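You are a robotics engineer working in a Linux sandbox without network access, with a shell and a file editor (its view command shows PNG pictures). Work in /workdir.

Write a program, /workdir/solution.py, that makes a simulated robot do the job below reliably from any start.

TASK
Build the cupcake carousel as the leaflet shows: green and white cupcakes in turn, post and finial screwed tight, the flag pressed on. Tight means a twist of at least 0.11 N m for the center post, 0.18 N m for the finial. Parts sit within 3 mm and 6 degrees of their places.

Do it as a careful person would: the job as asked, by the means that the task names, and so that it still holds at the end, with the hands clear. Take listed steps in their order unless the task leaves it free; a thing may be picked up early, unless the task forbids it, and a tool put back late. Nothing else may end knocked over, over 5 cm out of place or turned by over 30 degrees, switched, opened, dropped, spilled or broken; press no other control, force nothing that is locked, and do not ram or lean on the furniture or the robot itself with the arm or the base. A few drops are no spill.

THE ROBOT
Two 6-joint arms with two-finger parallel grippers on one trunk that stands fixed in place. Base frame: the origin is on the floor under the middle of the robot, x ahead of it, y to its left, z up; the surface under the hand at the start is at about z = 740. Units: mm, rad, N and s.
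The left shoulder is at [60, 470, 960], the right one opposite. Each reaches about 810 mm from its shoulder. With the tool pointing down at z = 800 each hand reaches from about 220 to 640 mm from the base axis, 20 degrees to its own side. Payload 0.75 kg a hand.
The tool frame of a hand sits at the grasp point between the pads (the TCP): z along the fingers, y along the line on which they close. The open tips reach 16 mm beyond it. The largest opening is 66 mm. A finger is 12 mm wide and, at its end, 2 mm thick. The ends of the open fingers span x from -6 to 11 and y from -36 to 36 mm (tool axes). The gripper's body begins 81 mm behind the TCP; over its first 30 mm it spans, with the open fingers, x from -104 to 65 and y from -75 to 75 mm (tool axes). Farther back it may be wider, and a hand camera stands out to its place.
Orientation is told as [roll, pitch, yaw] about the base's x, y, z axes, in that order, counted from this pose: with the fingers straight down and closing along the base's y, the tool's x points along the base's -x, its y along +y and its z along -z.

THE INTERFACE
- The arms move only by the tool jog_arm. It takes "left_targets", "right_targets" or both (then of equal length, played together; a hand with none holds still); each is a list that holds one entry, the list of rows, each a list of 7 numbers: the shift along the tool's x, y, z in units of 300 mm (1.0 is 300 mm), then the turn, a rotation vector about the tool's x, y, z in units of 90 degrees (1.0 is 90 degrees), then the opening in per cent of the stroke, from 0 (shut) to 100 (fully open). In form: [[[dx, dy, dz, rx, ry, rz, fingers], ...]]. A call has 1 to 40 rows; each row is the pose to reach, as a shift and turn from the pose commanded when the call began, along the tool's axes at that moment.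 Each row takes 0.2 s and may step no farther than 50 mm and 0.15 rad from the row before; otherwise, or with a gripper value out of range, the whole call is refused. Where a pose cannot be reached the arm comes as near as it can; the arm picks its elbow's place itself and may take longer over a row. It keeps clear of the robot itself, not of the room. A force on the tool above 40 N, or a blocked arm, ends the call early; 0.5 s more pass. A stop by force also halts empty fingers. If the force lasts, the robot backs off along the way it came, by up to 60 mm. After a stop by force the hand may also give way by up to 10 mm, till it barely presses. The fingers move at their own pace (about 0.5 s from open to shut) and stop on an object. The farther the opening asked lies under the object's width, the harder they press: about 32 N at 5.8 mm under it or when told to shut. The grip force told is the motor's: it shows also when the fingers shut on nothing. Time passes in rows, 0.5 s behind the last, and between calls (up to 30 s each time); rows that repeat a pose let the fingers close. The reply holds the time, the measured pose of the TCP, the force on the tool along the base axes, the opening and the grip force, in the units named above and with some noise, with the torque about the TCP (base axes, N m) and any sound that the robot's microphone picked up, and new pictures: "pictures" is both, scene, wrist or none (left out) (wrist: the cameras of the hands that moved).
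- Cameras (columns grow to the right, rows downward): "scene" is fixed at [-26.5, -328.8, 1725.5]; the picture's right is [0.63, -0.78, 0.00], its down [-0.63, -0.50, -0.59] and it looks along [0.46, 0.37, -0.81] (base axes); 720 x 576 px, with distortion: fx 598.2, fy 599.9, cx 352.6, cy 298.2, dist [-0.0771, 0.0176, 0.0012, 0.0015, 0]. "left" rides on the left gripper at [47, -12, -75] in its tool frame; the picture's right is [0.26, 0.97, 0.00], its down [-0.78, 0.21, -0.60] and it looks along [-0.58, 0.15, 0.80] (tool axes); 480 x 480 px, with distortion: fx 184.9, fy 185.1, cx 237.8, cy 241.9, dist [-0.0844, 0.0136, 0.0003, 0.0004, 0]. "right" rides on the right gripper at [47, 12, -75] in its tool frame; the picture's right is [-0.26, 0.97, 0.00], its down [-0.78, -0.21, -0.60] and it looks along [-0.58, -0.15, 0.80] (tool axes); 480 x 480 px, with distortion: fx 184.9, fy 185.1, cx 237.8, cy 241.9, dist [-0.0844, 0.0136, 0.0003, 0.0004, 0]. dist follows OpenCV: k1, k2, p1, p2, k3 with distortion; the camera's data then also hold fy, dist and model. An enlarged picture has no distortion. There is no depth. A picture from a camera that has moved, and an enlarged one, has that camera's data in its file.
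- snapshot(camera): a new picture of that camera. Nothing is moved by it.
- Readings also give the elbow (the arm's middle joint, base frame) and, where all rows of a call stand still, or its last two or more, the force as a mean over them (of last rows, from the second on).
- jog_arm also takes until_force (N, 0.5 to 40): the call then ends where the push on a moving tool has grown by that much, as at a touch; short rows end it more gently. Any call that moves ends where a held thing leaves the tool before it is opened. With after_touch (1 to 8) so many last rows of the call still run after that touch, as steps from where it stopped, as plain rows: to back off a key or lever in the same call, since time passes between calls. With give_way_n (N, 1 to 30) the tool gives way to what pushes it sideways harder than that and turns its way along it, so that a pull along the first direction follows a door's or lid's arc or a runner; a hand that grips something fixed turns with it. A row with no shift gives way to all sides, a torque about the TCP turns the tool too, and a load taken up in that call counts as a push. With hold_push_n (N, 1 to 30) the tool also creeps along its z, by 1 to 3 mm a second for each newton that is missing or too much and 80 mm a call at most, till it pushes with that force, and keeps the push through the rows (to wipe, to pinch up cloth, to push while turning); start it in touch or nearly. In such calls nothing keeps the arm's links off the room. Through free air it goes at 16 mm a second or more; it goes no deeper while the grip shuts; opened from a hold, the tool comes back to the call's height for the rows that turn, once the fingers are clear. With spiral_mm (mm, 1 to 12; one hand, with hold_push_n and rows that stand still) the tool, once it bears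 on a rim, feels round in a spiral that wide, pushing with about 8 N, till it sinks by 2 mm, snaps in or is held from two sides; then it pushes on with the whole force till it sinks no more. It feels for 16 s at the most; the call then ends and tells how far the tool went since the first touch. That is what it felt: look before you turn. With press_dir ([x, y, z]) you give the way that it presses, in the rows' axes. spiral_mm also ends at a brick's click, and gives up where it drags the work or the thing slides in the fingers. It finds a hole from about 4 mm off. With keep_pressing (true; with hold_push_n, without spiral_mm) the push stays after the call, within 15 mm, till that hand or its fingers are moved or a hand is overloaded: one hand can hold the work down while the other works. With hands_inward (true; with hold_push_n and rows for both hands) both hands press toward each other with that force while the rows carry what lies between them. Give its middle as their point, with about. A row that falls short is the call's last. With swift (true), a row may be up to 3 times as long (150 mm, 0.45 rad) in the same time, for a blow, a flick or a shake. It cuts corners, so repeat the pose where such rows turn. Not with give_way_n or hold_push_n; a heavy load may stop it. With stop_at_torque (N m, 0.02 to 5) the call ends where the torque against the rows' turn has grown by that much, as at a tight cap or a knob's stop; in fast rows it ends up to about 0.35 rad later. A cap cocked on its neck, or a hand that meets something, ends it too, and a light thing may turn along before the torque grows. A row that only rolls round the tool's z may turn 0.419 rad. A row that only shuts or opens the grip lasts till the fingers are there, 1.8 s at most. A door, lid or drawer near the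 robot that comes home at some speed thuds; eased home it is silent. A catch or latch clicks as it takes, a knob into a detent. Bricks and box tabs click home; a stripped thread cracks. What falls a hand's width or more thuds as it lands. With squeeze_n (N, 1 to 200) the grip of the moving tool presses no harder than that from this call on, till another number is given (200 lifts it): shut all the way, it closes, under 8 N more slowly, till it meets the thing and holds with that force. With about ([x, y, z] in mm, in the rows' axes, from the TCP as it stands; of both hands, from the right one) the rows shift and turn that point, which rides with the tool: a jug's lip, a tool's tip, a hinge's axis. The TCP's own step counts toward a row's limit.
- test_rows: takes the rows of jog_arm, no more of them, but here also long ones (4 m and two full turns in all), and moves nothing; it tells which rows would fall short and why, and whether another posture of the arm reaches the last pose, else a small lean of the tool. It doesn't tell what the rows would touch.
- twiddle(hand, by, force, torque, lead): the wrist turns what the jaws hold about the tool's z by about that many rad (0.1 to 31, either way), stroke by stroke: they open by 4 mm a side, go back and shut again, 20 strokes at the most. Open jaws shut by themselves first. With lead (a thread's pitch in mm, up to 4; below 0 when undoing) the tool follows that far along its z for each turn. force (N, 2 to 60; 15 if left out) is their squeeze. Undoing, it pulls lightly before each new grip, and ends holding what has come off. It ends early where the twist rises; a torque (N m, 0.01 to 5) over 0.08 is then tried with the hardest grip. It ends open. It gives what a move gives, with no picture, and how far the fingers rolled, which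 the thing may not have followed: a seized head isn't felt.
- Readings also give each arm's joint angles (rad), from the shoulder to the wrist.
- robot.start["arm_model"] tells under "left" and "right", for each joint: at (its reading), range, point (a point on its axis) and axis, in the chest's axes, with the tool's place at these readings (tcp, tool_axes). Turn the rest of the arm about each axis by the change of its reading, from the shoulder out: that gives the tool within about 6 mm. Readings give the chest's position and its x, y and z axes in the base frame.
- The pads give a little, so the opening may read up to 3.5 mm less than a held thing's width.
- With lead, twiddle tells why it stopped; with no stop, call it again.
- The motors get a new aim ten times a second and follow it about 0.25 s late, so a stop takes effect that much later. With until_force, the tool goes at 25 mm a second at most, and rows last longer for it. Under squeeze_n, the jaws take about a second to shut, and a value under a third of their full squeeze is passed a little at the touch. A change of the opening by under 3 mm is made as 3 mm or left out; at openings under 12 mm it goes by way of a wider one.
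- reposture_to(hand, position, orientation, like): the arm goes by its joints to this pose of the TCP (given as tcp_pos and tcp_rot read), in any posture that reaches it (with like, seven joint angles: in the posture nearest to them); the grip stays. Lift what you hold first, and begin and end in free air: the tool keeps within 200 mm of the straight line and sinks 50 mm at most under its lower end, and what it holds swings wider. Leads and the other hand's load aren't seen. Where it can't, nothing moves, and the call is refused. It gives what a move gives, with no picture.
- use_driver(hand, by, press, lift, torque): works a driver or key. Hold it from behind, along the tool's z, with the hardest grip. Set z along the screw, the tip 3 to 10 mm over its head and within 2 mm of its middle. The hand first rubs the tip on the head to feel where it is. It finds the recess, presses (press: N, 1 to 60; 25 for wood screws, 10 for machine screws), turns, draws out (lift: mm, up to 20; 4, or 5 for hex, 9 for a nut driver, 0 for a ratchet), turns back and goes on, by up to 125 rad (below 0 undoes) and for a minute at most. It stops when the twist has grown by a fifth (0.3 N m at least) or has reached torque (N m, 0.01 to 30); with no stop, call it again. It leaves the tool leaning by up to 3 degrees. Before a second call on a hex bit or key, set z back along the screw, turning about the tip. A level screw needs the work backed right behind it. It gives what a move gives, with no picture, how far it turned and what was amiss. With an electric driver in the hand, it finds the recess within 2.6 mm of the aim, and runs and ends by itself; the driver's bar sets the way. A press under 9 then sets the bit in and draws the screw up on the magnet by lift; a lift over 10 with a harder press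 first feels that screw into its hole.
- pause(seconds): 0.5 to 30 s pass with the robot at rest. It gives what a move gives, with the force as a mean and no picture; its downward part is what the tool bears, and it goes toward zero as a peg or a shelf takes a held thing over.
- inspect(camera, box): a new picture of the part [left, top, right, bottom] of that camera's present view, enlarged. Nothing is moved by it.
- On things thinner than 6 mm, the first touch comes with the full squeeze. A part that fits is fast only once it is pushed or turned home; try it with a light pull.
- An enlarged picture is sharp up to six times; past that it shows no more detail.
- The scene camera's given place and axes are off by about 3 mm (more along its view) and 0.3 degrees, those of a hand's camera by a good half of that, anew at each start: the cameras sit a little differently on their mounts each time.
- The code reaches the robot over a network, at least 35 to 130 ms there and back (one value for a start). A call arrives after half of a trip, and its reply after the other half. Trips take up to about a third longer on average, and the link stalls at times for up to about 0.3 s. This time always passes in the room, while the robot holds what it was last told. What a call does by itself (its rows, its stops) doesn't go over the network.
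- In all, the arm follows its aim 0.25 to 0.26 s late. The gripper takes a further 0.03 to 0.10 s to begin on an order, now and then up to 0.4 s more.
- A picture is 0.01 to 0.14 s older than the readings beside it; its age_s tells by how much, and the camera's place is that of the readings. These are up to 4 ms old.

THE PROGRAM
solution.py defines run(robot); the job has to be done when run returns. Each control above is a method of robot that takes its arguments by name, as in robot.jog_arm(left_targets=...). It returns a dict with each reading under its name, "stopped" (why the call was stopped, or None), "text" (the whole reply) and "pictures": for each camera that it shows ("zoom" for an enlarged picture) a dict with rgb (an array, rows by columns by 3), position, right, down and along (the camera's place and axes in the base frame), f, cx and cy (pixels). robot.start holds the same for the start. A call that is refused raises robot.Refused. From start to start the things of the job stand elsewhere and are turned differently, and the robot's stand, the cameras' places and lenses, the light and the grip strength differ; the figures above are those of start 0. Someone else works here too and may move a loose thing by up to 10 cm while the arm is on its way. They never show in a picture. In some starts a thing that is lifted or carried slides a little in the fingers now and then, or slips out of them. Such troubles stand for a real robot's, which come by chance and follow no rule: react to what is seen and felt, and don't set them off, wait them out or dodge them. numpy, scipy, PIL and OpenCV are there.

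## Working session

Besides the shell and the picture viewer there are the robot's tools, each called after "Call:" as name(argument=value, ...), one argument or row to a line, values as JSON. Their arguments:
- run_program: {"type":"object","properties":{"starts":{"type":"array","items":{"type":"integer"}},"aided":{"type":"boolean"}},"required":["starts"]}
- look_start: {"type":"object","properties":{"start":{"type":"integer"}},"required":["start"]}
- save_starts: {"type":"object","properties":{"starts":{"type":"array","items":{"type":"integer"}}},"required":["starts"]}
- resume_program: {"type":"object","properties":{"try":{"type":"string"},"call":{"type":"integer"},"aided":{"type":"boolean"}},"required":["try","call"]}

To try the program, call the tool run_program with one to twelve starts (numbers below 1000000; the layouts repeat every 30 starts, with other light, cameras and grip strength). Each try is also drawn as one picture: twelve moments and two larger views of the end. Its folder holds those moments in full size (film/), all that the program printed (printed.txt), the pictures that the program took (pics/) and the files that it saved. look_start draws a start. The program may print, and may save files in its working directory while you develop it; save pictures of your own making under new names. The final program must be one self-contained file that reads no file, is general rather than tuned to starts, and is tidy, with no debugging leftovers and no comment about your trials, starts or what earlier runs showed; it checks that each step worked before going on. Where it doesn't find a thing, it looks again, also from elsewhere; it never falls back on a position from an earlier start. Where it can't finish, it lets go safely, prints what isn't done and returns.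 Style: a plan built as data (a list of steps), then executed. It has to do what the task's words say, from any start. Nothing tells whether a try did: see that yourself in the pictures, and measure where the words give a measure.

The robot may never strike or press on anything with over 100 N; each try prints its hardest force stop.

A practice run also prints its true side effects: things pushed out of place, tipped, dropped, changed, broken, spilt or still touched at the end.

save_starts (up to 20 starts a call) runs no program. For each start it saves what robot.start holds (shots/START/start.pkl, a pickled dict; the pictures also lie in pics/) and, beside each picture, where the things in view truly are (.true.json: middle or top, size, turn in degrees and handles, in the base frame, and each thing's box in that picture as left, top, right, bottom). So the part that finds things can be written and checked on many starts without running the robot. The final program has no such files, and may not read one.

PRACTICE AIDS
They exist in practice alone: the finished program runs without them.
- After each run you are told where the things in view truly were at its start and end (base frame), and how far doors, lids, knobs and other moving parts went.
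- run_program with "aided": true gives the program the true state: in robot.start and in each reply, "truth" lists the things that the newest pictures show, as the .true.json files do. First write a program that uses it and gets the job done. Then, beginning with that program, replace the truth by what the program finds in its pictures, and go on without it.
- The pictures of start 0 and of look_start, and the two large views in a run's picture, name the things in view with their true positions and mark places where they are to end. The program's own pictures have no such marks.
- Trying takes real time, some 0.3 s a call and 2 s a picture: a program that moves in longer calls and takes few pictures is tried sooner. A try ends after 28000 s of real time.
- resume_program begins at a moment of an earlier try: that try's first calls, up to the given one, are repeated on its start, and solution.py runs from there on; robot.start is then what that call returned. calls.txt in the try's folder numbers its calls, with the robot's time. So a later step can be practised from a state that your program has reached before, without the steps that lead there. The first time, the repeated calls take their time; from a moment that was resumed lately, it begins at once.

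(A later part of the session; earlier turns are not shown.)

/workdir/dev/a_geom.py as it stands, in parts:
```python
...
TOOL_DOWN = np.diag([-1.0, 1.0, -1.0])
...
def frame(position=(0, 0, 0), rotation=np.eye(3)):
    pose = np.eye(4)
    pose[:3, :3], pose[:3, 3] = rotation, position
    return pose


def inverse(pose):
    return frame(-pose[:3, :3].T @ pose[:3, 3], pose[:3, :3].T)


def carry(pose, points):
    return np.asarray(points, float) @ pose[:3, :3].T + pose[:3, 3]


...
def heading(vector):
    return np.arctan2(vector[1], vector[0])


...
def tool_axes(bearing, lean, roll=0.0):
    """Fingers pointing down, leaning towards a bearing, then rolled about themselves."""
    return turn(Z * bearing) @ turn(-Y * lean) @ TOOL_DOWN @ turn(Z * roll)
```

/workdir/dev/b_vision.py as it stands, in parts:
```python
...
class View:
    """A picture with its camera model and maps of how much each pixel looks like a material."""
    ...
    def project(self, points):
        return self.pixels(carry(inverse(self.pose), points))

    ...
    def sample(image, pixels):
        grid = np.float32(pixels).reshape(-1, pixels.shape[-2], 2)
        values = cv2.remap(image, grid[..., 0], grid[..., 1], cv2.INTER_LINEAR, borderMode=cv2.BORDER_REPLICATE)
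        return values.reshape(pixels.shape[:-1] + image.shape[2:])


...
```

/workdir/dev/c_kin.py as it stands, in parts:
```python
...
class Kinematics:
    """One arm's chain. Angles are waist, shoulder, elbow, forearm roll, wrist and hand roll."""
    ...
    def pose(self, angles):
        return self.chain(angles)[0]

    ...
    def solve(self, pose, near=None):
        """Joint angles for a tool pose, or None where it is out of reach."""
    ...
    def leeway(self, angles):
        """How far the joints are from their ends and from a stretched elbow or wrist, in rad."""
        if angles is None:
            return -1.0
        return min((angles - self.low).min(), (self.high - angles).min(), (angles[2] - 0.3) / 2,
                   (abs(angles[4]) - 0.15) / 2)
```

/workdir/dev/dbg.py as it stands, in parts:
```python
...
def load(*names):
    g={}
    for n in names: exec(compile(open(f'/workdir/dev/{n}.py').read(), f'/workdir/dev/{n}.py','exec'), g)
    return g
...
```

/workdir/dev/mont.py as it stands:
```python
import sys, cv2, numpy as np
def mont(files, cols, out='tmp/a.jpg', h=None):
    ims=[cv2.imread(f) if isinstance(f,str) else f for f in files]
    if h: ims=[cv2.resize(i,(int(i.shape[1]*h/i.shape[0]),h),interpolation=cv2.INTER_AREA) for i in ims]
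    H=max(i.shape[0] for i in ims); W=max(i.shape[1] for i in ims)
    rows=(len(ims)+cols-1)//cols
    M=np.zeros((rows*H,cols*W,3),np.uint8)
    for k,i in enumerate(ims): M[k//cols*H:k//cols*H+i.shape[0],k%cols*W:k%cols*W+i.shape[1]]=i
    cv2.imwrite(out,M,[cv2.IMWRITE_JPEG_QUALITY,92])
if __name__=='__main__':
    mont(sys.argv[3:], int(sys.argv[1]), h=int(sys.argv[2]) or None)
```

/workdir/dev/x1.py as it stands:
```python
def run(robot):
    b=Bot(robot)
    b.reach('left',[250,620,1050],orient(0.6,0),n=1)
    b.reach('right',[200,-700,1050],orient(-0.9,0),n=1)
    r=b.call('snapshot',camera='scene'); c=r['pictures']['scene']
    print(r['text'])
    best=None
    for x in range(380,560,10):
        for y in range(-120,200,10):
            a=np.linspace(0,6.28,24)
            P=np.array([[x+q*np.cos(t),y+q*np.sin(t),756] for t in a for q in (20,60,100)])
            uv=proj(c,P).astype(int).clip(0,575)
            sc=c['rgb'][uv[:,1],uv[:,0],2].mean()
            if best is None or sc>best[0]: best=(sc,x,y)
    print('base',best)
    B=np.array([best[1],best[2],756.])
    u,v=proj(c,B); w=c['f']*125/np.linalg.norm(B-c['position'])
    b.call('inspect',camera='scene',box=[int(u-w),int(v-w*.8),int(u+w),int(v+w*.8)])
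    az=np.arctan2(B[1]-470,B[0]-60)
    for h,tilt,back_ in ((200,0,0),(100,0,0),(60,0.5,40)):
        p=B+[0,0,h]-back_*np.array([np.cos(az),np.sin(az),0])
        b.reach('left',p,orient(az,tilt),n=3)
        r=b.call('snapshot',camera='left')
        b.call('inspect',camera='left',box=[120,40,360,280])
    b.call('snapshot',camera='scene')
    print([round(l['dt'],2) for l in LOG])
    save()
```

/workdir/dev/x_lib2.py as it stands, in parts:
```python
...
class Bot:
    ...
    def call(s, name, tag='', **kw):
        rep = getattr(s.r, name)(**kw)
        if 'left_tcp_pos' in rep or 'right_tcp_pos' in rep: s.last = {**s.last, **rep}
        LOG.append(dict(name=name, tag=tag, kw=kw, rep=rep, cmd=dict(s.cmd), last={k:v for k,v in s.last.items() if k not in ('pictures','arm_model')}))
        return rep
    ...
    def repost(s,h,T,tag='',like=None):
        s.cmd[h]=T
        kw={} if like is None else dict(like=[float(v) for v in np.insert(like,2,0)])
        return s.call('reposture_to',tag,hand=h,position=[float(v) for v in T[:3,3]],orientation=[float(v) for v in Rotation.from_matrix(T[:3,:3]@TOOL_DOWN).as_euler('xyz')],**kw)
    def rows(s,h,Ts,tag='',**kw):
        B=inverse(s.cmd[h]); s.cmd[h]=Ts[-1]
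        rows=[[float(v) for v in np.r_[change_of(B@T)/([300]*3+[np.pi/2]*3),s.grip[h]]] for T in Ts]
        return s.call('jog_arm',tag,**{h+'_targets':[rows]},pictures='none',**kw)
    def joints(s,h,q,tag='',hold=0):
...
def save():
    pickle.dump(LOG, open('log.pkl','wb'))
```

Call:
run_program(
  starts=[4,7,11],
)

```text
start 4: the program crashed; ended at 66 s after 57 calls; force stops 0; side effects: none; picture: runs/004_start4/film.png
truly, at the start (base frame, mm): mirror drum middle [449.0, -434.0, 800.0], turned -173.0 degrees; mini cupcake middle [337.0, 180.0, 766.0], turned -123.0 degrees; mini cupcake middle [333.0, 22.0, 766.0], turned -105.0 degrees; mini cupcake middle [743.0, 456.0, 766.0], turned 87.0 degrees; mini cupcake middle [597.0, 240.0, 766.0], turned 125.0 degrees; mini cupcake middle [382.0, 275.0, 766.0], turned 20.0 degrees; mini cupcake middle [328.0, 350.0, 766.0], turned 39.0 degrees; twisted pole middle [531.0, 494.0, 810.0], turned -90.0 degrees; twisted pole middle [531.0, 454.0, 810.0], turned -90.0 degrees; twisted pole middle [531.0, 414.0, 810.0], turned -90.0 degrees; twisted pole middle [531.0, 374.0, 810.0], turned -90.0 degrees; twisted pole middle [531.0, 334.0, 810.0], turned -90.0 degrees; twisted pole middle [531.0, 294.0, 810.0], turned -90.0 degrees; striped canopy middle [521.0, -215.0, 774.0], turned 179.0 degrees; center post middle [329.0, -178.0, 842.0], turned -86.0 degrees; finial middle [287.0, -359.0, 754.0], turned -153.0 degrees
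truly, at the end (base frame, mm): mirror drum middle [449.0, -434.0, 800.0], turned -173.0 degrees; mini cupcake middle [337.0, 180.0, 766.0], turned -123.0 degrees; mini cupcake middle [333.0, 22.0, 766.0], turned -105.0 degrees; mini cupcake middle [743.0, 456.0, 766.0], turned 87.0 degrees; mini cupcake middle [597.0, 240.0, 766.0], turned 125.0 degrees; mini cupcake middle [382.0, 275.0, 766.0], turned 20.0 degrees; mini cupcake middle [328.0, 350.0, 766.0], turned 39.0 degrees; twisted pole middle [531.0, 494.0, 810.0], turned -90.0 degrees; twisted pole middle [531.0, 454.0, 810.0], turned -90.0 degrees; twisted pole middle [531.0, 414.0, 810.0], turned -90.0 degrees; twisted pole middle [531.0, 374.0, 810.0], turned -90.0 degrees; twisted pole middle [531.0, 334.0, 810.0], turned -90.0 degrees; twisted pole middle [531.0, 294.0, 810.0], turned -90.0 degrees; striped canopy middle [521.0, -215.0, 774.0], turned 179.0 degrees; center post middle [329.0, -178.0, 842.0], turned -86.0 degrees; finial middle [287.0, -359.0, 754.0], turned -153.0 degrees
[-0.17 -0.15  0.47 -0.   -0.    0.  ] [ 0.  0.  0. -0. -0.  0.]
[-0.05 -0.26  0.17 -0.    0.    0.  ] [-0. -0.  0.  0. -0.  0.]
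time_s: 3.0
left_tcp_pos: [361.0, 298.7, 1016.7]
left_tcp_ro [-1.46  0.88  4.6   0.    0.02 -0.  ]
[ 8.24  0.06  8.44  0.    0.03 -0.01]
Traceback (most recent call last):
  File "solution.py", line 457, in run
    b.rows(h,[k.pose(q+a*np.array([1,1,1,2,2,2])*0.02) for a in (1,1,-.85,-.85,.7,.7,-.55,-.55,.4,.4,-.25,-.25,.1,.1,0)],'dither')
    ~~~~~~^^^^^^^^^^^^^^^^^^^^^^^^^^^^^^^^^^^^^^^^^^^^^^^^^^^^^^^^^^^^^^^^^^^^^^^^^^^^^^^^^^^^^^^^^^^^^^^^^^^^^^^^^^^^^^^^^^^^^^^^
  File "solution.py", line 423, in rows
    return s.call('jog_arm',tag,**{h+'_targets':[rows]},pictures='none',**kw)
           ~~~~~~^^^^^^^^^^^^^^^^^^^^^^^^^^^^^^^^^^^^^^^^^^^^^^^^^^^^^^^^^^^^
  File "solution.py", line 409, in call
    rep = getattr(s.r, name)(**kw)
Refused: row 3 steps farther than a row can; nothing moved

start 7: the program crashed; ended at 64 s after 57 calls; force stops 0; side effects: none; picture: runs/004_start7/film.png
truly, at the start (base frame, mm): mirror drum middle [362.0, -332.0, 800.0], turned -47.0 degrees; mini cupcake middle [451.0, 474.0, 766.0], turned -71.0 degrees; mini cupcake middle [324.0, 608.0, 766.0], turned 90.0 degrees; mini cupcake middle [335.0, 438.0, 766.0], turned -140.0 degrees; mini cupcake middle [335.0, 83.0, 766.0], turned -60.0 degrees; mini cupcake middle [417.0, 583.0, 766.0], turned -33.0 degrees; mini cupcake middle [718.0, 446.0, 766.0], turned 64.0 degrees; twisted pole middle [548.0, 506.0, 810.0], turned -79.0 degrees; twisted pole middle [556.0, 466.0, 810.0], turned -79.0 degrees; twisted pole middle [564.0, 427.0, 810.0], turned -79.0 degrees; twisted pole middle [571.0, 388.0, 810.0], turned -79.0 degrees; twisted pole middle [579.0, 349.0, 810.0], turned -79.0 degrees; twisted pole middle [587.0, 309.0, 810.0], turned -79.0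 degrees; striped canopy middle [584.0, -227.0, 774.0], turned 122.0 degrees; center post middle [352.0, -39.0, 842.0], turned -98.0 degrees; finial middle [293.0, -122.0, 754.0], turned -143.0 degrees
truly, at the end (base frame, mm): mirror drum middle [362.0, -332.0, 800.0], turned -47.0 degrees; mini cupcake middle [451.0, 474.0, 766.0], turned -71.0 degrees; mini cupcake middle [324.0, 608.0, 766.0], turned 90.0 degrees; mini cupcake middle [335.0, 438.0, 766.0], turned -140.0 degrees; mini cupcake middle [335.0, 83.0, 766.0], turned -60.0 degrees; mini cupcake middle [417.0, 583.0, 766.0], turned -33.0 degrees; mini cupcake middle [718.0, 446.0, 766.0], turned 64.0 degrees; twisted pole middle [548.0, 506.0, 810.0], turned -79.0 degrees; twisted pole middle [556.0, 466.0, 810.0], turned -79.0 degrees; twisted pole middle [564.0, 427.0, 810.0], turned -79.0 degrees; twisted pole middle [571.0, 388.0, 810.0], turned -79.0 degrees; twisted pole middle [579.0, 349.0, 810.0], turned -79.0 degrees; twisted pole middle [587.0, 309.0, 810.0], turned -79.0 degrees; striped canopy middle [584.0, -227.0, 774.0], turned 122.0 degrees; center post middle [352.0, -39.0, 842.0], turned -98.0 degrees; finial middle [293.0, -122.0, 754.0], turned -143.0 degrees
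[ 0.22 -0.24 -0.4   0.   -0.   -0.  ] [ 0. -0.  0. -0. -0.  0.]
[ 0.06  0.33  0.18  0.   -0.   -0.  ] [ 0.  0. -0. -0.  0. -0.]
time_s: 3.0
left_tcp_pos: [389.5, 351.8, 1027.7]
left_tcp_ro [-1.4   0.8   4.7   0.    0.02 -0.  ]
[ 8.41  0.34  8.49 -0.    0.03 -0.  ]
Traceback (most recent call last):
  File "solution.py", line 457, in run
    b.rows(h,[k.pose(q+a*np.array([1,1,1,2,2,2])*0.02) for a in (1,1,-.85,-.85,.7,.7,-.55,-.55,.4,.4,-.25,-.25,.1,.1,0)],'dither')
    ~~~~~~^^^^^^^^^^^^^^^^^^^^^^^^^^^^^^^^^^^^^^^^^^^^^^^^^^^^^^^^^^^^^^^^^^^^^^^^^^^^^^^^^^^^^^^^^^^^^^^^^^^^^^^^^^^^^^^^^^^^^^^^
  File "solution.py", line 423, in rows
    return s.call('jog_arm',tag,**{h+'_targets':[rows]},pictures='none',**kw)
           ~~~~~~^^^^^^^^^^^^^^^^^^^^^^^^^^^^^^^^^^^^^^^^^^^^^^^^^^^^^^^^^^^^
  File "solution.py", line 409, in call
    rep = getattr(s.r, name)(**kw)
Refused: row 3 steps farther than a row can; nothing moved

start 11: the program crashed; ended at 66 s after 57 calls; force stops 0; side effects: none; picture: runs/004_start11/film.png
truly, at the start (base frame, mm): mirror drum middle [337.0, -303.0, 800.0], turned -25.0 degrees; mini cupcake middle [286.0, 324.0, 766.0], turned -18.0 degrees; mini cupcake middle [278.0, 121.0, 766.0], turned -52.0 degrees; mini cupcake middle [620.0, 73.0, 766.0], turned -71.0 degrees; mini cupcake middle [484.0, 273.0, 766.0], turned -24.0 degrees; mini cupcake middle [662.0, 410.0, 766.0], turned -80.0 degrees; mini cupcake middle [360.0, 470.0, 766.0], turned 117.0 degrees; twisted pole middle [573.0, 478.0, 810.0], turned -90.0 degrees; twisted pole middle [572.0, 438.0, 810.0], turned -90.0 degrees; twisted pole middle [572.0, 398.0, 810.0], turned -90.0 degrees; twisted pole middle [572.0, 358.0, 810.0], turned -90.0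 degrees; twisted pole middle [572.0, 318.0, 810.0], turned -90.0 degrees; twisted pole middle [571.0, 278.0, 810.0], turned -90.0 degrees; striped canopy middle [581.0, -171.0, 774.0], turned -9.0 degrees; center post middle [348.0, -85.0, 842.0], turned -103.0 degrees; finial middle [408.0, -201.0, 754.0], turned 120.0 degrees
truly, at the end (base frame, mm): mirror drum middle [337.0, -303.0, 800.0], turned -25.0 degrees; mini cupcake middle [286.0, 324.0, 766.0], turned -18.0 degrees; mini cupcake middle [278.0, 121.0, 766.0], turned -52.0 degrees; mini cupcake middle [620.0, 73.0, 766.0], turned -71.0 degrees; mini cupcake middle [484.0, 273.0, 766.0], turned -24.0 degrees; mini cupcake middle [662.0, 410.0, 766.0], turned -80.0 degrees; mini cupcake middle [360.0, 470.0, 766.0], turned 117.0 degrees; twisted pole middle [573.0, 478.0, 810.0], turned -90.0 degrees; twisted pole middle [572.0, 438.0, 810.0], turned -90.0 degrees; twisted pole middle [572.0, 398.0, 810.0], turned -90.0 degrees; twisted pole middle [572.0, 358.0, 810.0], turned -90.0 degrees; twisted pole middle [572.0, 318.0, 810.0], turned -90.0 degrees; twisted pole middle [571.0, 278.0, 810.0], turned -90.0 degrees; striped canopy middle [581.0, -171.0, 774.0], turned -9.0 degrees; center post middle [348.0, -85.0, 842.0], turned -103.0 degrees; finial middle [408.0, -201.0, 754.0], turned 120.0 degrees
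[ 0.28 -0.29 -0.23  0.   -0.    0.  ] [ 0. -0.  0.  0. -0. -0.]
[ 0.01 -0.15  0.22  0.   -0.    0.  ] [ 0. -0.  0. -0. -0.  0.]
time_s: 3.0
left_tcp_pos: [352.9, 291.1, 1071.6]
left_tcp_ro [-1.21  1.21  4.9   0.    0.02 -0.  ]
[ 7.98  0.56  8.31  0.    0.03 -0.01]
Traceback (most recent call last):
  File "solution.py", line 457, in run
    b.rows(h,[k.pose(q+a*np.array([1,1,1,2,2,2])*0.02) for a in (1,1,-.85,-.85,.7,.7,-.55,-.55,.4,.4,-.25,-.25,.1,.1,0)],'dither')
    ~~~~~~^^^^^^^^^^^^^^^^^^^^^^^^^^^^^^^^^^^^^^^^^^^^^^^^^^^^^^^^^^^^^^^^^^^^^^^^^^^^^^^^^^^^^^^^^^^^^^^^^^^^^^^^^^^^^^^^^^^^^^^^
  File "solution.py", line 423, in rows
    return s.call('jog_arm',tag,**{h+'_targets':[rows]},pictures='none',**kw)
           ~~~~~~^^^^^^^^^^^^^^^^^^^^^^^^^^^^^^^^^^^^^^^^^^^^^^^^^^^^^^^^^^^^
  File "solution.py", line 409, in call
    rep = getattr(s.r, name)(**kw)
Refused: row 3 steps farther than a row can; nothing moved
```

```bash
cd /workdir; cat > tmp/fr.py <<'EOF'
import sys; sys.path.insert(0,'/workdir/dev')
from dbg import *
g=load('a_geom','b_vision','c_kin'); globals().update(g)
np.set_printoptions(precision=1, suppress=True, linewidth=200)
L=pickle.load(open(sys.argv[1]+'/log.pkl','rb'))
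k=Kinematics(L[0]['rep'],'left')
for l in L[2:]:
    if l['name']=='inspect': continue
    s=l['last']; T=frame(s['left_tcp_pos'], Rotation.from_euler('xyz', s['left_tcp_rot']).as_matrix() @ TOOL_DOWN)
    q=k.solve(T); qc=k.solve(l['cmd']['left'])
    if l['tag'] in('base',''): q0=qc
    print('%-7s'%l['tag'], s['time_s'], (qc-q0)*1000, (q-qc)*1000, s['left_wrist_force'])
EOF
python3 tmp/fr.py runs/004_start4
```

```text
Traceback (most recent call last):
  File "/workdir/tmp/fr.py", line 5, in <module>
    L=pickle.load(open(sys.argv[1]+'/log.pkl','rb'))
                  ~~~~^^^^^^^^^^^^^^^^^^^^^^^^^^^^^
FileNotFoundError: [Errno 2] No such file or directory: 'runs/004_start4/log.pkl'
```

```bash
cd /workdir; cat > dev/x2.py <<'EOF'
def run(robot):
    try: run2(robot)
    finally: save()
def run2(robot):
    b=Bot(robot); rng=np.random.default_rng(int(robot.start['left_tcp_pos'][0]))
    park={'right':frame([200,-700,1050],tool_axes(-0.9,0)),'left':frame([200,700,1050],tool_axes(0.9,0))}
    for h in park: b.repost(h,park[h])
    c=View(b.call('snapshot','scene',camera='scene')['pictures']['scene'])
    best=max((c.sample(c.rgb,c.project(np.array([[490+q*np.cos(t),y+q*np.sin(t),756] for t in np.arange(0,6.28,.3) for q in (20,60,100)])))[:,2].mean(),y) for y in range(-150,250,50))
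    B=np.array([490,best[1],756.])
    u,v=c.project(B); w=c.focal[0]*125/np.linalg.norm(B-c.pose[:3,3])
    b.call('inspect','basezoom',camera='scene',box=[int(u-w),int(v-w*.8),int(u+w),int(v+w*.8)])
    h='left'; k=b.kin[h]
    for T in (frame([470,80,1000],tool_axes(-0.8,0.5)),):
        q0=k.solve(T); b.joints(h,q0,'base')
        for d in [0.003*i for i in (1,2,3,4,5,6,8,10,8,6,4,2,0,-2,-4,-6,-8,-10,-8,-6,-4,-2,0)]:
            b.joints(h,q0+d*np.array([1,1,1,2,2,2]),'ramp')
        b.call('pause','pause',seconds=3)
        for i in range(12):
            b.joints(h,q0+rng.normal(size=6)*0.015,'rand')
        b.call('pause','pause',seconds=3)
        for i in range(6):
            q=q0+rng.normal(size=6)*0.005
            b.rows(h,[k.pose(q+a*np.array([1,1,-1,2,2,2])*0.016) for a in (1,1,-.85,-.85,.7,.7,-.55,-.55,.4,.4,-.25,-.25,.1,.1,0)],'dither')
    for h in ('left','right'):
        k=b.kin[h]; n=0
        b.joints(h,k.solve(frame([400,np.sign(k.shoulder[1])*300,1080],tool_axes(heading(B-k.shoulder)/2,0.4))))
        while n<22:
            p=B+[rng.uniform(-110,40),rng.uniform(-100,100),rng.uniform(200,270)]
            T=frame(p,tool_axes(heading(B-k.shoulder)+rng.uniform(-1.2,1.2),rng.uniform(0,1.0),rng.uniform(-1.7,1.7)))
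            q=k.solve(T)
            if k.leeway(q)<0.06 or q[4]<0.3: continue
            if carry(T,[[x,y,-85] for x in(-104,65) for y in (-75,75)])[:,2].min()<975: continue
            q0=b.q(h)
            if min(k.pose(q0+(q-q0)*s)[2,3] for s in np.linspace(0,1,10))<950: continue
            cam=T@frame([47,0,-75],np.c_[[0,1,0],[-.8,0,-.6],[-.6,0,.8]]); d=carry(inverse(cam),B); uv=d[:2]/d[2]*185+240
            if d[2]<0 or not(110<uv[0]<370 and 90<uv[1]<200): continue
            n+=1
            b.joints(h,q,'cal',hold=1); w=110
            x0=int(np.clip(uv[0]-w,0,480-2*w)); y0=int(np.clip(uv[1]-w-10,0,480-2*w))
            b.call('inspect','cal_'+h,camera=h,box=[x0,y0,x0+2*w,y0+2*w])
            if n%4==0:
                for i in range(2):
                    b.joints(h,q+rng.normal(size=6)*0.02,'cal',hold=1)
                    b.call('inspect','cal_'+h,camera=h,box=[x0,y0,x0+2*w,y0+2*w])
        b.joints(h,k.solve(frame([400,np.sign(k.shoulder[1])*300,1080],tool_axes(heading(B-k.shoulder)/2,0.4))))
        b.joints(h,k.solve(park[h]))
EOF
cat dev/a_geom.py dev/b_vision.py dev/c_kin.py dev/x_lib2.py dev/x2.py > solution.py; python3 dev/mont.py 2 0 runs/004_start4/pics/*zoom.png
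```

```text
(no output)
```

Call:
run_program(
  starts=[4,7,11],
  aided=true,
)

```text
start 4: the simulator could not run this start; take another

start 7: the simulator could not run this start; take another

start 11: the simulator could not run this start; take another
```

```bash
cd /workdir; sed -i "s/for l in L\[2:\]:/for l in L[5:50]:/" tmp/fr.py; python3 tmp/fr.py runs/005_start4
```

```text
Traceback (most recent call last):
  File "/workdir/tmp/fr.py", line 5, in <module>
    L=pickle.load(open(sys.argv[1]+'/log.pkl','rb'))
                  ~~~~^^^^^^^^^^^^^^^^^^^^^^^^^^^^^
FileNotFoundError: [Errno 2] No such file or directory: 'runs/005_start4/log.pkl'
```

View /workdir/tmp/a.jpg

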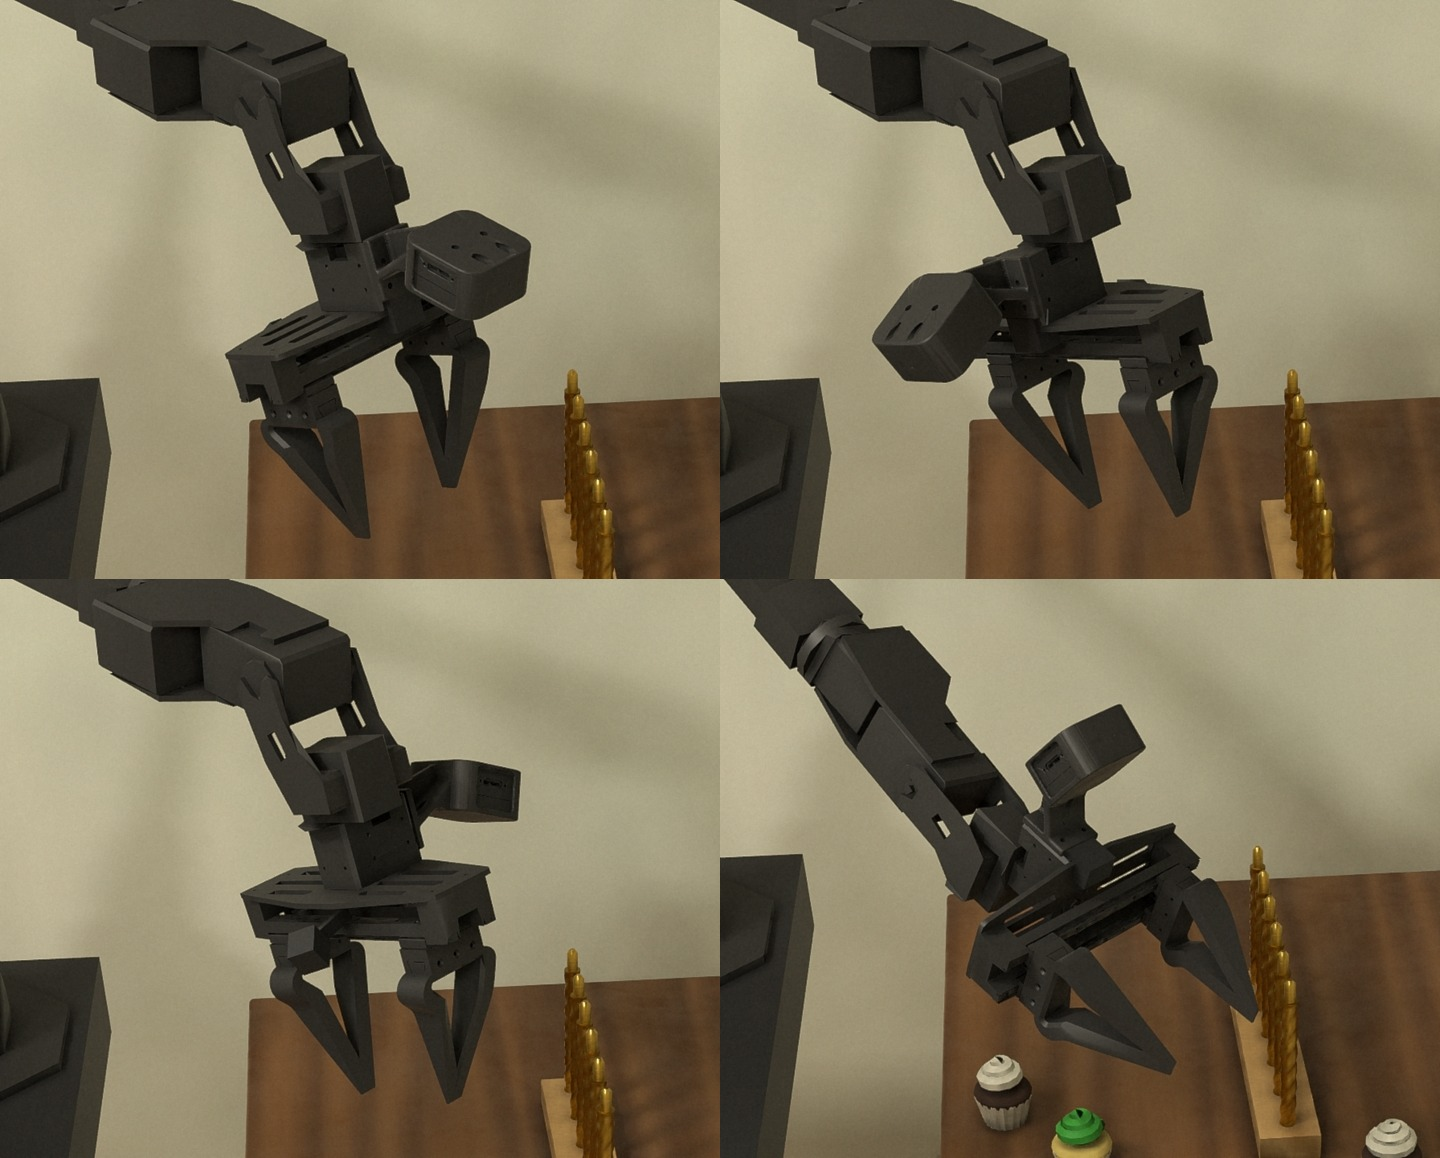

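```bash
cd /workdir; ls runs; ls runs/005* 2>/dev/null | head -20; cat runs/005_start4/calls.txt | tail -3; ps aux | head -20; cat > tmp/hang.py <<'EOF'
import sys; sys.path.insert(0,'/workdir/dev')
from dbg import *
g=load('a_geom','b_vision','c_kin'); globals().update(g)
st=pickle.load(open('shots/4/start.pkl','rb')); rng=np.random.default_rng(0)
for h in ('left','right'):
  for by in (50,150):
    k=Kinematics(st,h); B=np.array([490,by,756.]); q0=k.solve(frame([400,np.sign(k.shoulder[1])*300,1080],tool_axes(heading(B-k.shoulder)/2,0.4)))
    cnt=np.zeros(5,int)
    for i in range(5000):
        p=B+[rng.uniform(-110,40),rng.uniform(-100,100),rng.uniform(200,270)]
        T=frame(p,tool_axes(heading(B-k.shoulder)+rng.uniform(-1.2,1.2),rng.uniform(0,1.0),rng.uniform(-1.7,1.7)))
        q=k.solve(T); cnt[0]+=1
        if k.leeway(q)<0.06 or q[4]<0.3: continue
        cnt[1]+=1
        if carry(T,[[x,y,-85] for x in(-104,65) for y in (-75,75)])[:,2].min()<975: continue
        cnt[2]+=1
        if min(k.pose(q0+(q-q0)*s)[2,3] for s in np.linspace(0,1,10))<950: continue
        cnt[3]+=1
        cam=T@frame([47,0,-75],np.c_[[0,1,0],[-.8,0,-.6],[-.6,0,.8]]); d=carry(inverse(cam),B); uv=d[:2]/d[2]*185+240
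        if d[2]<0 or not(110<uv[0]<370 and 90<uv[1]<200): continue
        cnt[4]+=1
    print(h,by,q0,cnt)
EOF
timeout 200 python3 tmp/hang.py
```

```text
002_start0
003_start1
003_start4
003_start6
003_start7
004_start11
004_start4
004_start7
005_start11
005_start4
005_start7
runs/005_start11:
pics
printed.txt
solution.py

runs/005_start4:
pics
printed.txt
solution.py

runs/005_start7:
pics
printed.txt
solution.py
USER       PID %CPU %MEM    VSZ   RSS TTY      STAT START   TIME COMMAND
root         1  0.2  0.3  64740 12812 ?        S<Ll Dec25   1:03 /process_api --firecracker-init --addr 0.0.0.0:2024 --max-ws-buffer-size 32768 --block-local-connections --log-vsock-port 5002 --control-vsock-port 5001 --listen-vsock-port 2024 --tcp-readiness-only --auth-required
root         2  0.0  0.0      0     0 ?        S    Dec25   0:00 [kthreadd]
root         3  0.0  0.0      0     0 ?        S    Dec25   0:00 [pool_workqueue_release]
root         4  0.0  0.0      0     0 ?        I<   Dec25   0:00 [kworker/R-rcu_gp]
root         5  0.0  0.0      0     0 ?        I<   Dec25   0:00 [kworker/R-sync_wq]
root         6  0.0  0.0      0     0 ?        I<   Dec25   0:00 [kworker/R-kvfree_rcu_reclaim]
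root         7  0.0  0.0      0     0 ?        I<   Dec25   0:00 [kworker/R-slub_flushwq]
root         8  0.0  0.0      0     0 ?        I<   Dec25   0:00 [kworker/R-netns]
root         9  0.0  0.0      0     0 ?        I    Dec25   0:01 [kworker/0:0-events_power_efficient]
root        10  0.0  0.0      0     0 ?        I<   Dec25   0:00 [kworker/0:0H-kblockd]
root        12  0.0  0.0      0     0 ?        I    Dec25   0:00 [kworker/u8:0-ext4-rsv-conversion]
root        13  0.0  0.0      0     0 ?        I<   Dec25   0:00 [kworker/R-mm_percpu_wq]
root        14  0.0  0.0      0     0 ?        S    Dec25   0:00 [ksoftirqd/0]
root        15  0.0  0.0      0     0 ?        I    Dec25   0:00 [rcu_preempt]
root        16  0.0  0.0      0     0 ?        S    Dec25   0:00 [rcu_exp_par_gp_kthread_worker/0]
root        17  0.0  0.0      0     0 ?        S    Dec25   0:00 [rcu_exp_gp_kthread_worker]
root        18  0.0  0.0      0     0 ?        S    Dec25   0:00 [migration/0]
root        19  0.0  0.0      0     0 ?        I<   Dec25   0:00 [kworker/R-vmap_drain]
root        20  0.0  0.0      0     0 ?        I<   Dec25   0:00 [kworker/R-vmap_drain_helpers]
left 50 [ 0.48 -0.19  1.76 -0.04  1.17  0.11] [5000 3750 3151 3151 1536]
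left 150 [ 0.5  -0.18  1.76 -0.08  1.17  0.2 ] [5000 4642 4033 4033 2100]
right 50 [ 0.47 -0.19  1.77 -0.01  1.16  0.03] [5000 1859 1397 1397  591]
right 150 [ 0.46 -0.19  1.77  0.01  1.16 -0.03] [5000  460  273  273  107]cat: runs/005_start4/calls.txt: No such file or directory
```

```bash
cd /workdir; python3 - <<'EOF'
import json, numpy as np, glob
for s,h in ((4,-1),(7,1),(11,-1)):
    c=json.load(open(sorted(glob.glob(f'runs/005_start{s}/pics/*zoom.json'))[-1]))
    R=np.c_[c['right'],c['down'],c['along']]
    out=[]
    for h in (-1,1):
        M=np.c_[[-.26*h,.97,0],[-.78,-.21*h,-.6],[-.58,-.15*h,.8]]
        out.append((np.array(c['position'])-R@M.T@[47,12*h,-75])[2].round(1))
    print(s,'tool z at last picture',out)
EOF
cat > dev/x_watch.py <<'EOF'
import os as _os, signal as _signal, threading as _threading
def watchdog(seconds):
    def ring(*_): raise KeyboardInterrupt('watchdog')
    _signal.signal(_signal.SIGALRM, ring); _signal.alarm(int(seconds))
    t=_threading.Timer(seconds+90, lambda: _os._exit(3)); t.daemon=True; t.start()
EOF
python3 - <<'EOF'
s=open('/workdir/dev/x2.py').read()
s=s.replace("    try: run2(robot)","    watchdog(420)\n    try: run2(robot)")
s=s.replace("        while n<22:\n","        for _ in range(3000):\n            if n>=16: break\n")
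s=s.replace("np.linspace(0,1,10))<950","np.linspace(0.2,1,9))<948")
open('/workdir/dev/x2.py','w').write(s)
EOF
cat dev/a_geom.py dev/b_vision.py dev/c_kin.py dev/x_watch.py dev/x_lib2.py dev/x2.py > solution.py; grep -n "while" solution.py
python3 -c "
exec(open('/workdir/dev/x_watch.py').read())
watchdog(1)
try:
    for i in range(10**9): pass
except KeyboardInterrupt as e: print('watchdog works', e)"
```

```text
4 tool z at last picture [np.float64(950.3), np.float64(950.1)]
7 tool z at last picture [np.float64(942.9), np.float64(942.7)]
11 tool z at last picture [np.float64(947.2), np.float64(947.1)]
436:        while Ts: r=s.rows(h,Ts[:40],tag); Ts=Ts[40:]
watchdog works watchdog
```

Call:
run_program(
  starts=[4,11],
  aided=true,
)

```text
start 4: the program ran to its end; ended at 217 s after 150 calls; force stops 0; side effects: none; picture: runs/006_start4/film.png
truly, at the start (base frame, mm): mirror drum middle [449.0, -434.0, 800.0], turned -173.0 degrees; mini cupcake middle [337.0, 180.0, 766.0], turned -123.0 degrees; mini cupcake middle [333.0, 22.0, 766.0], turned -105.0 degrees; mini cupcake middle [743.0, 456.0, 766.0], turned 87.0 degrees; mini cupcake middle [597.0, 240.0, 766.0], turned 125.0 degrees; mini cupcake middle [382.0, 275.0, 766.0], turned 20.0 degrees; mini cupcake middle [328.0, 350.0, 766.0], turned 39.0 degrees; twisted pole middle [531.0, 494.0, 810.0], turned -90.0 degrees; twisted pole middle [531.0, 454.0, 810.0], turned -90.0 degrees; twisted pole middle [531.0, 414.0, 810.0], turned -90.0 degrees; twisted pole middle [531.0, 374.0, 810.0], turned -90.0 degrees; twisted pole middle [531.0, 334.0, 810.0], turned -90.0 degrees; twisted pole middle [531.0, 294.0, 810.0], turned -90.0 degrees; striped canopy middle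 [521.0, -215.0, 774.0], turned 179.0 degrees; center post middle [329.0, -178.0, 842.0], turned -86.0 degrees; finial middle [287.0, -359.0, 754.0], turned -153.0 degrees
truly, at the end (base frame, mm): mirror drum middle [449.0, -434.0, 800.0], turned -173.0 degrees; mini cupcake middle [337.0, 180.0, 766.0], turned -123.0 degrees; mini cupcake middle [333.0, 22.0, 766.0], turned -105.0 degrees; mini cupcake middle [743.0, 456.0, 766.0], turned 87.0 degrees; mini cupcake middle [597.0, 240.0, 766.0], turned 125.0 degrees; mini cupcake middle [382.0, 275.0, 766.0], turned 20.0 degrees; mini cupcake middle [328.0, 350.0, 766.0], turned 39.0 degrees; twisted pole middle [531.0, 494.0, 810.0], turned -90.0 degrees; twisted pole middle [531.0, 454.0, 810.0], turned -90.0 degrees; twisted pole middle [531.0, 414.0, 810.0], turned -90.0 degrees; twisted pole middle [531.0, 374.0, 810.0], turned -90.0 degrees; twisted pole middle [531.0, 334.0, 810.0], turned -90.0 degrees; twisted pole middle [531.0, 294.0, 810.0], turned -90.0 degrees; striped canopy middle [521.0, -215.0, 774.0], turned 179.0 degrees; center post middle [329.0, -178.0, 842.0], turned -86.0 degrees; finial middle [287.0, -359.0, 754.0], turned -153.0 degrees

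start 11: the program ran to its end; ended at 197 s after 150 calls; force stops 0; side effects: none; picture: runs/006_start11/film.png
truly, at the start (base frame, mm): mirror drum middle [337.0, -303.0, 800.0], turned -25.0 degrees; mini cupcake middle [286.0, 324.0, 766.0], turned -18.0 degrees; mini cupcake middle [278.0, 121.0, 766.0], turned -52.0 degrees; mini cupcake middle [620.0, 73.0, 766.0], turned -71.0 degrees; mini cupcake middle [484.0, 273.0, 766.0], turned -24.0 degrees; mini cupcake middle [662.0, 410.0, 766.0], turned -80.0 degrees; mini cupcake middle [360.0, 470.0, 766.0], turned 117.0 degrees; twisted pole middle [573.0, 478.0, 810.0], turned -90.0 degrees; twisted pole middle [572.0, 438.0, 810.0], turned -90.0 degrees; twisted pole middle [572.0, 398.0, 810.0], turned -90.0 degrees; twisted pole middle [572.0, 358.0, 810.0], turned -90.0 degrees; twisted pole middle [572.0, 318.0, 810.0], turned -90.0 degrees; twisted pole middle [571.0, 278.0, 810.0], turned -90.0 degrees; striped canopy middle [581.0, -171.0, 774.0], turned -9.0 degrees; center post middle [348.0, -85.0, 842.0], turned -103.0 degrees; finial middle [408.0, -201.0, 754.0], turned 120.0 degrees
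truly, at the end (base frame, mm): mirror drum middle [337.0, -303.0, 800.0], turned -25.0 degrees; mini cupcake middle [286.0, 324.0, 766.0], turned -18.0 degrees; mini cupcake middle [278.0, 121.0, 766.0], turned -52.0 degrees; mini cupcake middle [620.0, 73.0, 766.0], turned -71.0 degrees; mini cupcake middle [484.0, 273.0, 766.0], turned -24.0 degrees; mini cupcake middle [662.0, 410.0, 766.0], turned -80.0 degrees; mini cupcake middle [360.0, 470.0, 766.0], turned 117.0 degrees; twisted pole middle [573.0, 478.0, 810.0], turned -90.0 degrees; twisted pole middle [572.0, 438.0, 810.0], turned -90.0 degrees; twisted pole middle [572.0, 398.0, 810.0], turned -90.0 degrees; twisted pole middle [572.0, 358.0, 810.0], turned -90.0 degrees; twisted pole middle [572.0, 318.0, 810.0], turned -90.0 degrees; twisted pole middle [571.0, 278.0, 810.0], turned -90.0 degrees; striped canopy middle [581.0, -171.0, 774.0], turned -9.0 degrees; center post middle [348.0, -85.0, 842.0], turned -103.0 degrees; finial middle [408.0, -201.0, 754.0], turned 120.0 degrees
```

```bash
cd /workdir; python3 tmp/fr.py runs/006_start4
```

```text
base    12.6 [0. 0. 0. 0. 0. 0.] [-0.3  0.7 31.5 -1.9 -5.2 -2.5] [-2.7, 3.0, -0.6]
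ramp    13.4 [3. 3. 3. 6. 6. 6.] [-3.2  3.6 24.1 -2.1 -5.5 -8.4] [-2.9, 2.4, -0.4]
ramp    14.1 [ 6.  6.  6. 12. 12. 12.] [-4.2  5.5 20.  -4.1 -1.2 -2.3] [-2.3, 3.5, -0.2]
ramp    14.9 [ 9.  9.  9. 18. 18. 18.] [-3.8  9.1 13.8 -3.2  5.5 -4.3] [-3.4, 2.8, -1.1]
ramp    15.7 [12. 12. 12. 24. 24. 24.] [-3.8  5.4 14.1 -5.8 -3.4  1.2] [-1.5, 1.1, -0.6]
ramp    16.5 [15. 15. 15. 30. 30. 30.] [-2.1  7.   8.9 -8.1 -0.1  1.4] [-0.1, 0.8, 2.0]
ramp    17.3 [18. 18. 18. 36. 36. 36.] [-3.9  9.3  8.1 -6.3  5.2 -0.9] [-2.0, 3.1, 0.2]
ramp    18.1 [24. 24. 24. 48. 48. 48.] [-3.1  5.9  7.2 -6.4 -1.4  0.1] [-0.5, 0.8, 0.8]
ramp    18.8 [30. 30. 30. 60. 60. 60.] [-3.   8.4  1.9 -8.6  3.   2.1] [0.3, -0.4, 1.7]
ramp    19.6 [24. 24. 24. 48. 48. 48.] [ 2.6 17.   6.   4.4  6.1  3.1] [-0.5, 0.7, -0.3]
ramp    20.4 [18. 18. 18. 36. 36. 36.] [ 3.6 21.3 13.8  5.8  6.2  2.3] [-1.6, 2.0, -1.7]
ramp    21.1 [12. 12. 12. 24. 24. 24.] [ 3.8 27.2 14.8 -0.3  6.7 10. ] [-0.5, -0.4, -2.2]
ramp    21.9 [ 6.  6.  6. 12. 12. 12.] [ 3.7 32.8 12.9 -1.2 11.5  6. ] [0.3, 0.6, -1.9]
ramp    22.7 [-0.  0. -0.  0.  0.  0.] [ 2.2 38.7 12.1  7.8 11.7 -1.7] [-0.3, -0.3, -2.1]
ramp    23.4 [ -6.  -6.  -6. -12. -12. -12.] [ 7.3 35.2 12.2 -3.   9.8  9.5] [0.0, -0.9, -2.3]
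ramp    24.3 [-12. -12. -12. -24. -24. -24.] [-0.2 36.2 15.4  9.1  8.  -4.2] [0.3, -0.2, -2.0]
ramp    25.1 [-18. -18. -18. -36. -36. -36.] [ 4.3 37.8 11.3 -1.  11.3  8.5] [0.9, -1.0, -2.4]
ramp    25.8 [-24. -24. -24. -48. -48. -48.] [ 3.2 35.2 18.   5.1  6.   1.3] [-0.3, -0.4, -3.2]
ramp    26.6 [-30. -30. -30. -60. -60. -60.] [ 4.8 34.4 18.4  3.1  8.6  6. ] [0.0, 0.3, -2.6]
ramp    27.4 [-24. -24. -24. -48. -48. -48.] [-0.4 28.7 10.6 -0.1 -1.3 -3.1] [3.4, -2.4, -0.1]
ramp    28.2 [-18. -18. -18. -36. -36. -36.] [-6.4 22.   5.8  1.4  0.7 -6.5] [2.2, -2.2, 0.9]
ramp    29.0 [-12. -12. -12. -24. -24. -24.] [-3.6 14.7  5.3 -5.3 -2.  -4.5] [2.2, -1.7, 1.0]
ramp    29.8 [ -6.  -6.  -6. -12. -12. -12.] [-5.1  9.5  5.3 -1.4  0.2 -2.9] [1.1, -1.5, 1.9]
ramp    30.5 [-0.  0. -0.  0.  0.  0.] [-1.6  9.1  0.  -7.   5.5 -3.7] [-0.3, 0.1, 1.4]
pause   34.1 [-0.  0. -0.  0.  0.  0.] [-1.1  8.9  3.7 -6.6  3.1 -0.9] [-0.4, 0.9, 1.5]
rand    34.9 [  0.5   6.4  -8.6  27.4 -30.5 -17.2] [-1.3  6.7  9.6 -6.7  4.3  7.1] [-0.7, 0.3, 1.1]
rand    35.6 [14.6 -4.2  3.5 -4.7 11.9 18.1] [-1.  17.9  0.7 -3.1 -0.1  3.4] [2.0, -1.7, 1.1]
rand    36.4 [ 20.3   5.7   0.6 -16.3  -5.   16.7] [-4.3 11.7  5.7  1.3 10.7  3. ] [-1.6, 2.8, -0.2]
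rand    37.2 [ 21.2   0.2 -15.5  -3.4  -5.  -21.5] [-3.8 16.3 16.8 -3.1  4.6  6.7] [-2.4, 2.8, -1.6]
rand    38.0 [  6.8  -2.6 -35.2  -1.5 -22.2   1.2] [ 6.7 19.7 19.7 -1.5  5.4 -2.4] [-2.2, 2.4, -1.8]
rand    38.7 [  6.8  10.1 -20.3  -6.4 -13.2  -1.1] [ 6.3  7.9  3.6 -3.8 -3.7  2. ] [1.2, -0.4, 2.1]
rand    39.7 [-1.1 -4.4 -7.8  8.1 17.1 -7.2] [ 6.4 23.5  1.3 -2.8  1.5  6. ] [0.4, -1.6, 0.2]
rand    40.5 [ -3.8   2.6 -11.1 -29.1   6.2  33. ] [ 6.5 16.2  5.3  3.3  0.1 -0.9] [1.5, -1.3, 1.7]
rand    41.3 [  7.4   2.5  19.4   7.8 -10.6  17.4] [-5.4 15.4  2.9 -3.6  2.3  7.7] [2.8, -2.3, 1.4]
rand    42.1 [-0.1 16.5 -3.  -8.7 -3.9 -4.2] [ 1.6  9.9 17.6  3.5  1.7  1.4] [-5.3, 4.1, -0.8]
rand    42.8 [-0.4  3.3 -6.2  0.9 -7.7 -8.8] [ 2.  23.2 14.4 -1.3  7.   6.1] [-1.6, 2.1, -1.8]
rand    43.6 [ -9.9  16.8  19.7  -3.  -26.1  -6.5] [ 6.4 10.2  0.5 -2.8  3.6  3.1] [0.0, -0.2, 1.8]
pause   47.2 [ -9.9  16.8  19.7  -3.  -26.1  -6.5] [ 3.5 10.7  2.6 -1.2  5.2  3.1] [-1.3, 0.1, 0.7]
dither  50.7 [9.2 1.9 0.1 1.2 1.  6.1] [ 1.6 22.4  8.  -6.3  3.4  3.2] [-1.1, 0.1, -1.0]
dither  54.4 [-10.7  -5.    1.5  -0.   -9.9  -5. ] [-0.9 23.9  8.3  2.1  4.3 -1.8] [1.0, -0.6, -0.2]
dither  58.0 [ 7.6  1.  -4.1  0.5  5.4  3. ] [ 2.1 22.5  6.8  0.2 -0.6  2.1] [3.3, -3.5, 1.1]
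dither  61.6 [-2.1  3.6  6.8  1.1  1.4  1. ] [ 2.4 20.9 10.4  2.9  0.2 -0.4] [1.9, -3.0, 0.6]
dither  65.1 [ 1.9 13.2  7.6  5.9  2.2 -1.7] [ 2.7 22.6 14.3  0.5  4.5  1. ] [-1.7, 2.2, -2.0]
dither  68.7 [ 9.8 -9.  -1.6 -5.1  6.8 -2.2] [-0.9 19.5  7.9  2.9  7.4 -2.3] [0.3, -0.3, -0.1]
        70.9 [0. 0. 0. 0. 0. 0.] [ 5.2 22.8  2.7 -0.9 -5.3 -2.4] [3.9, -1.8, 0.9]
```

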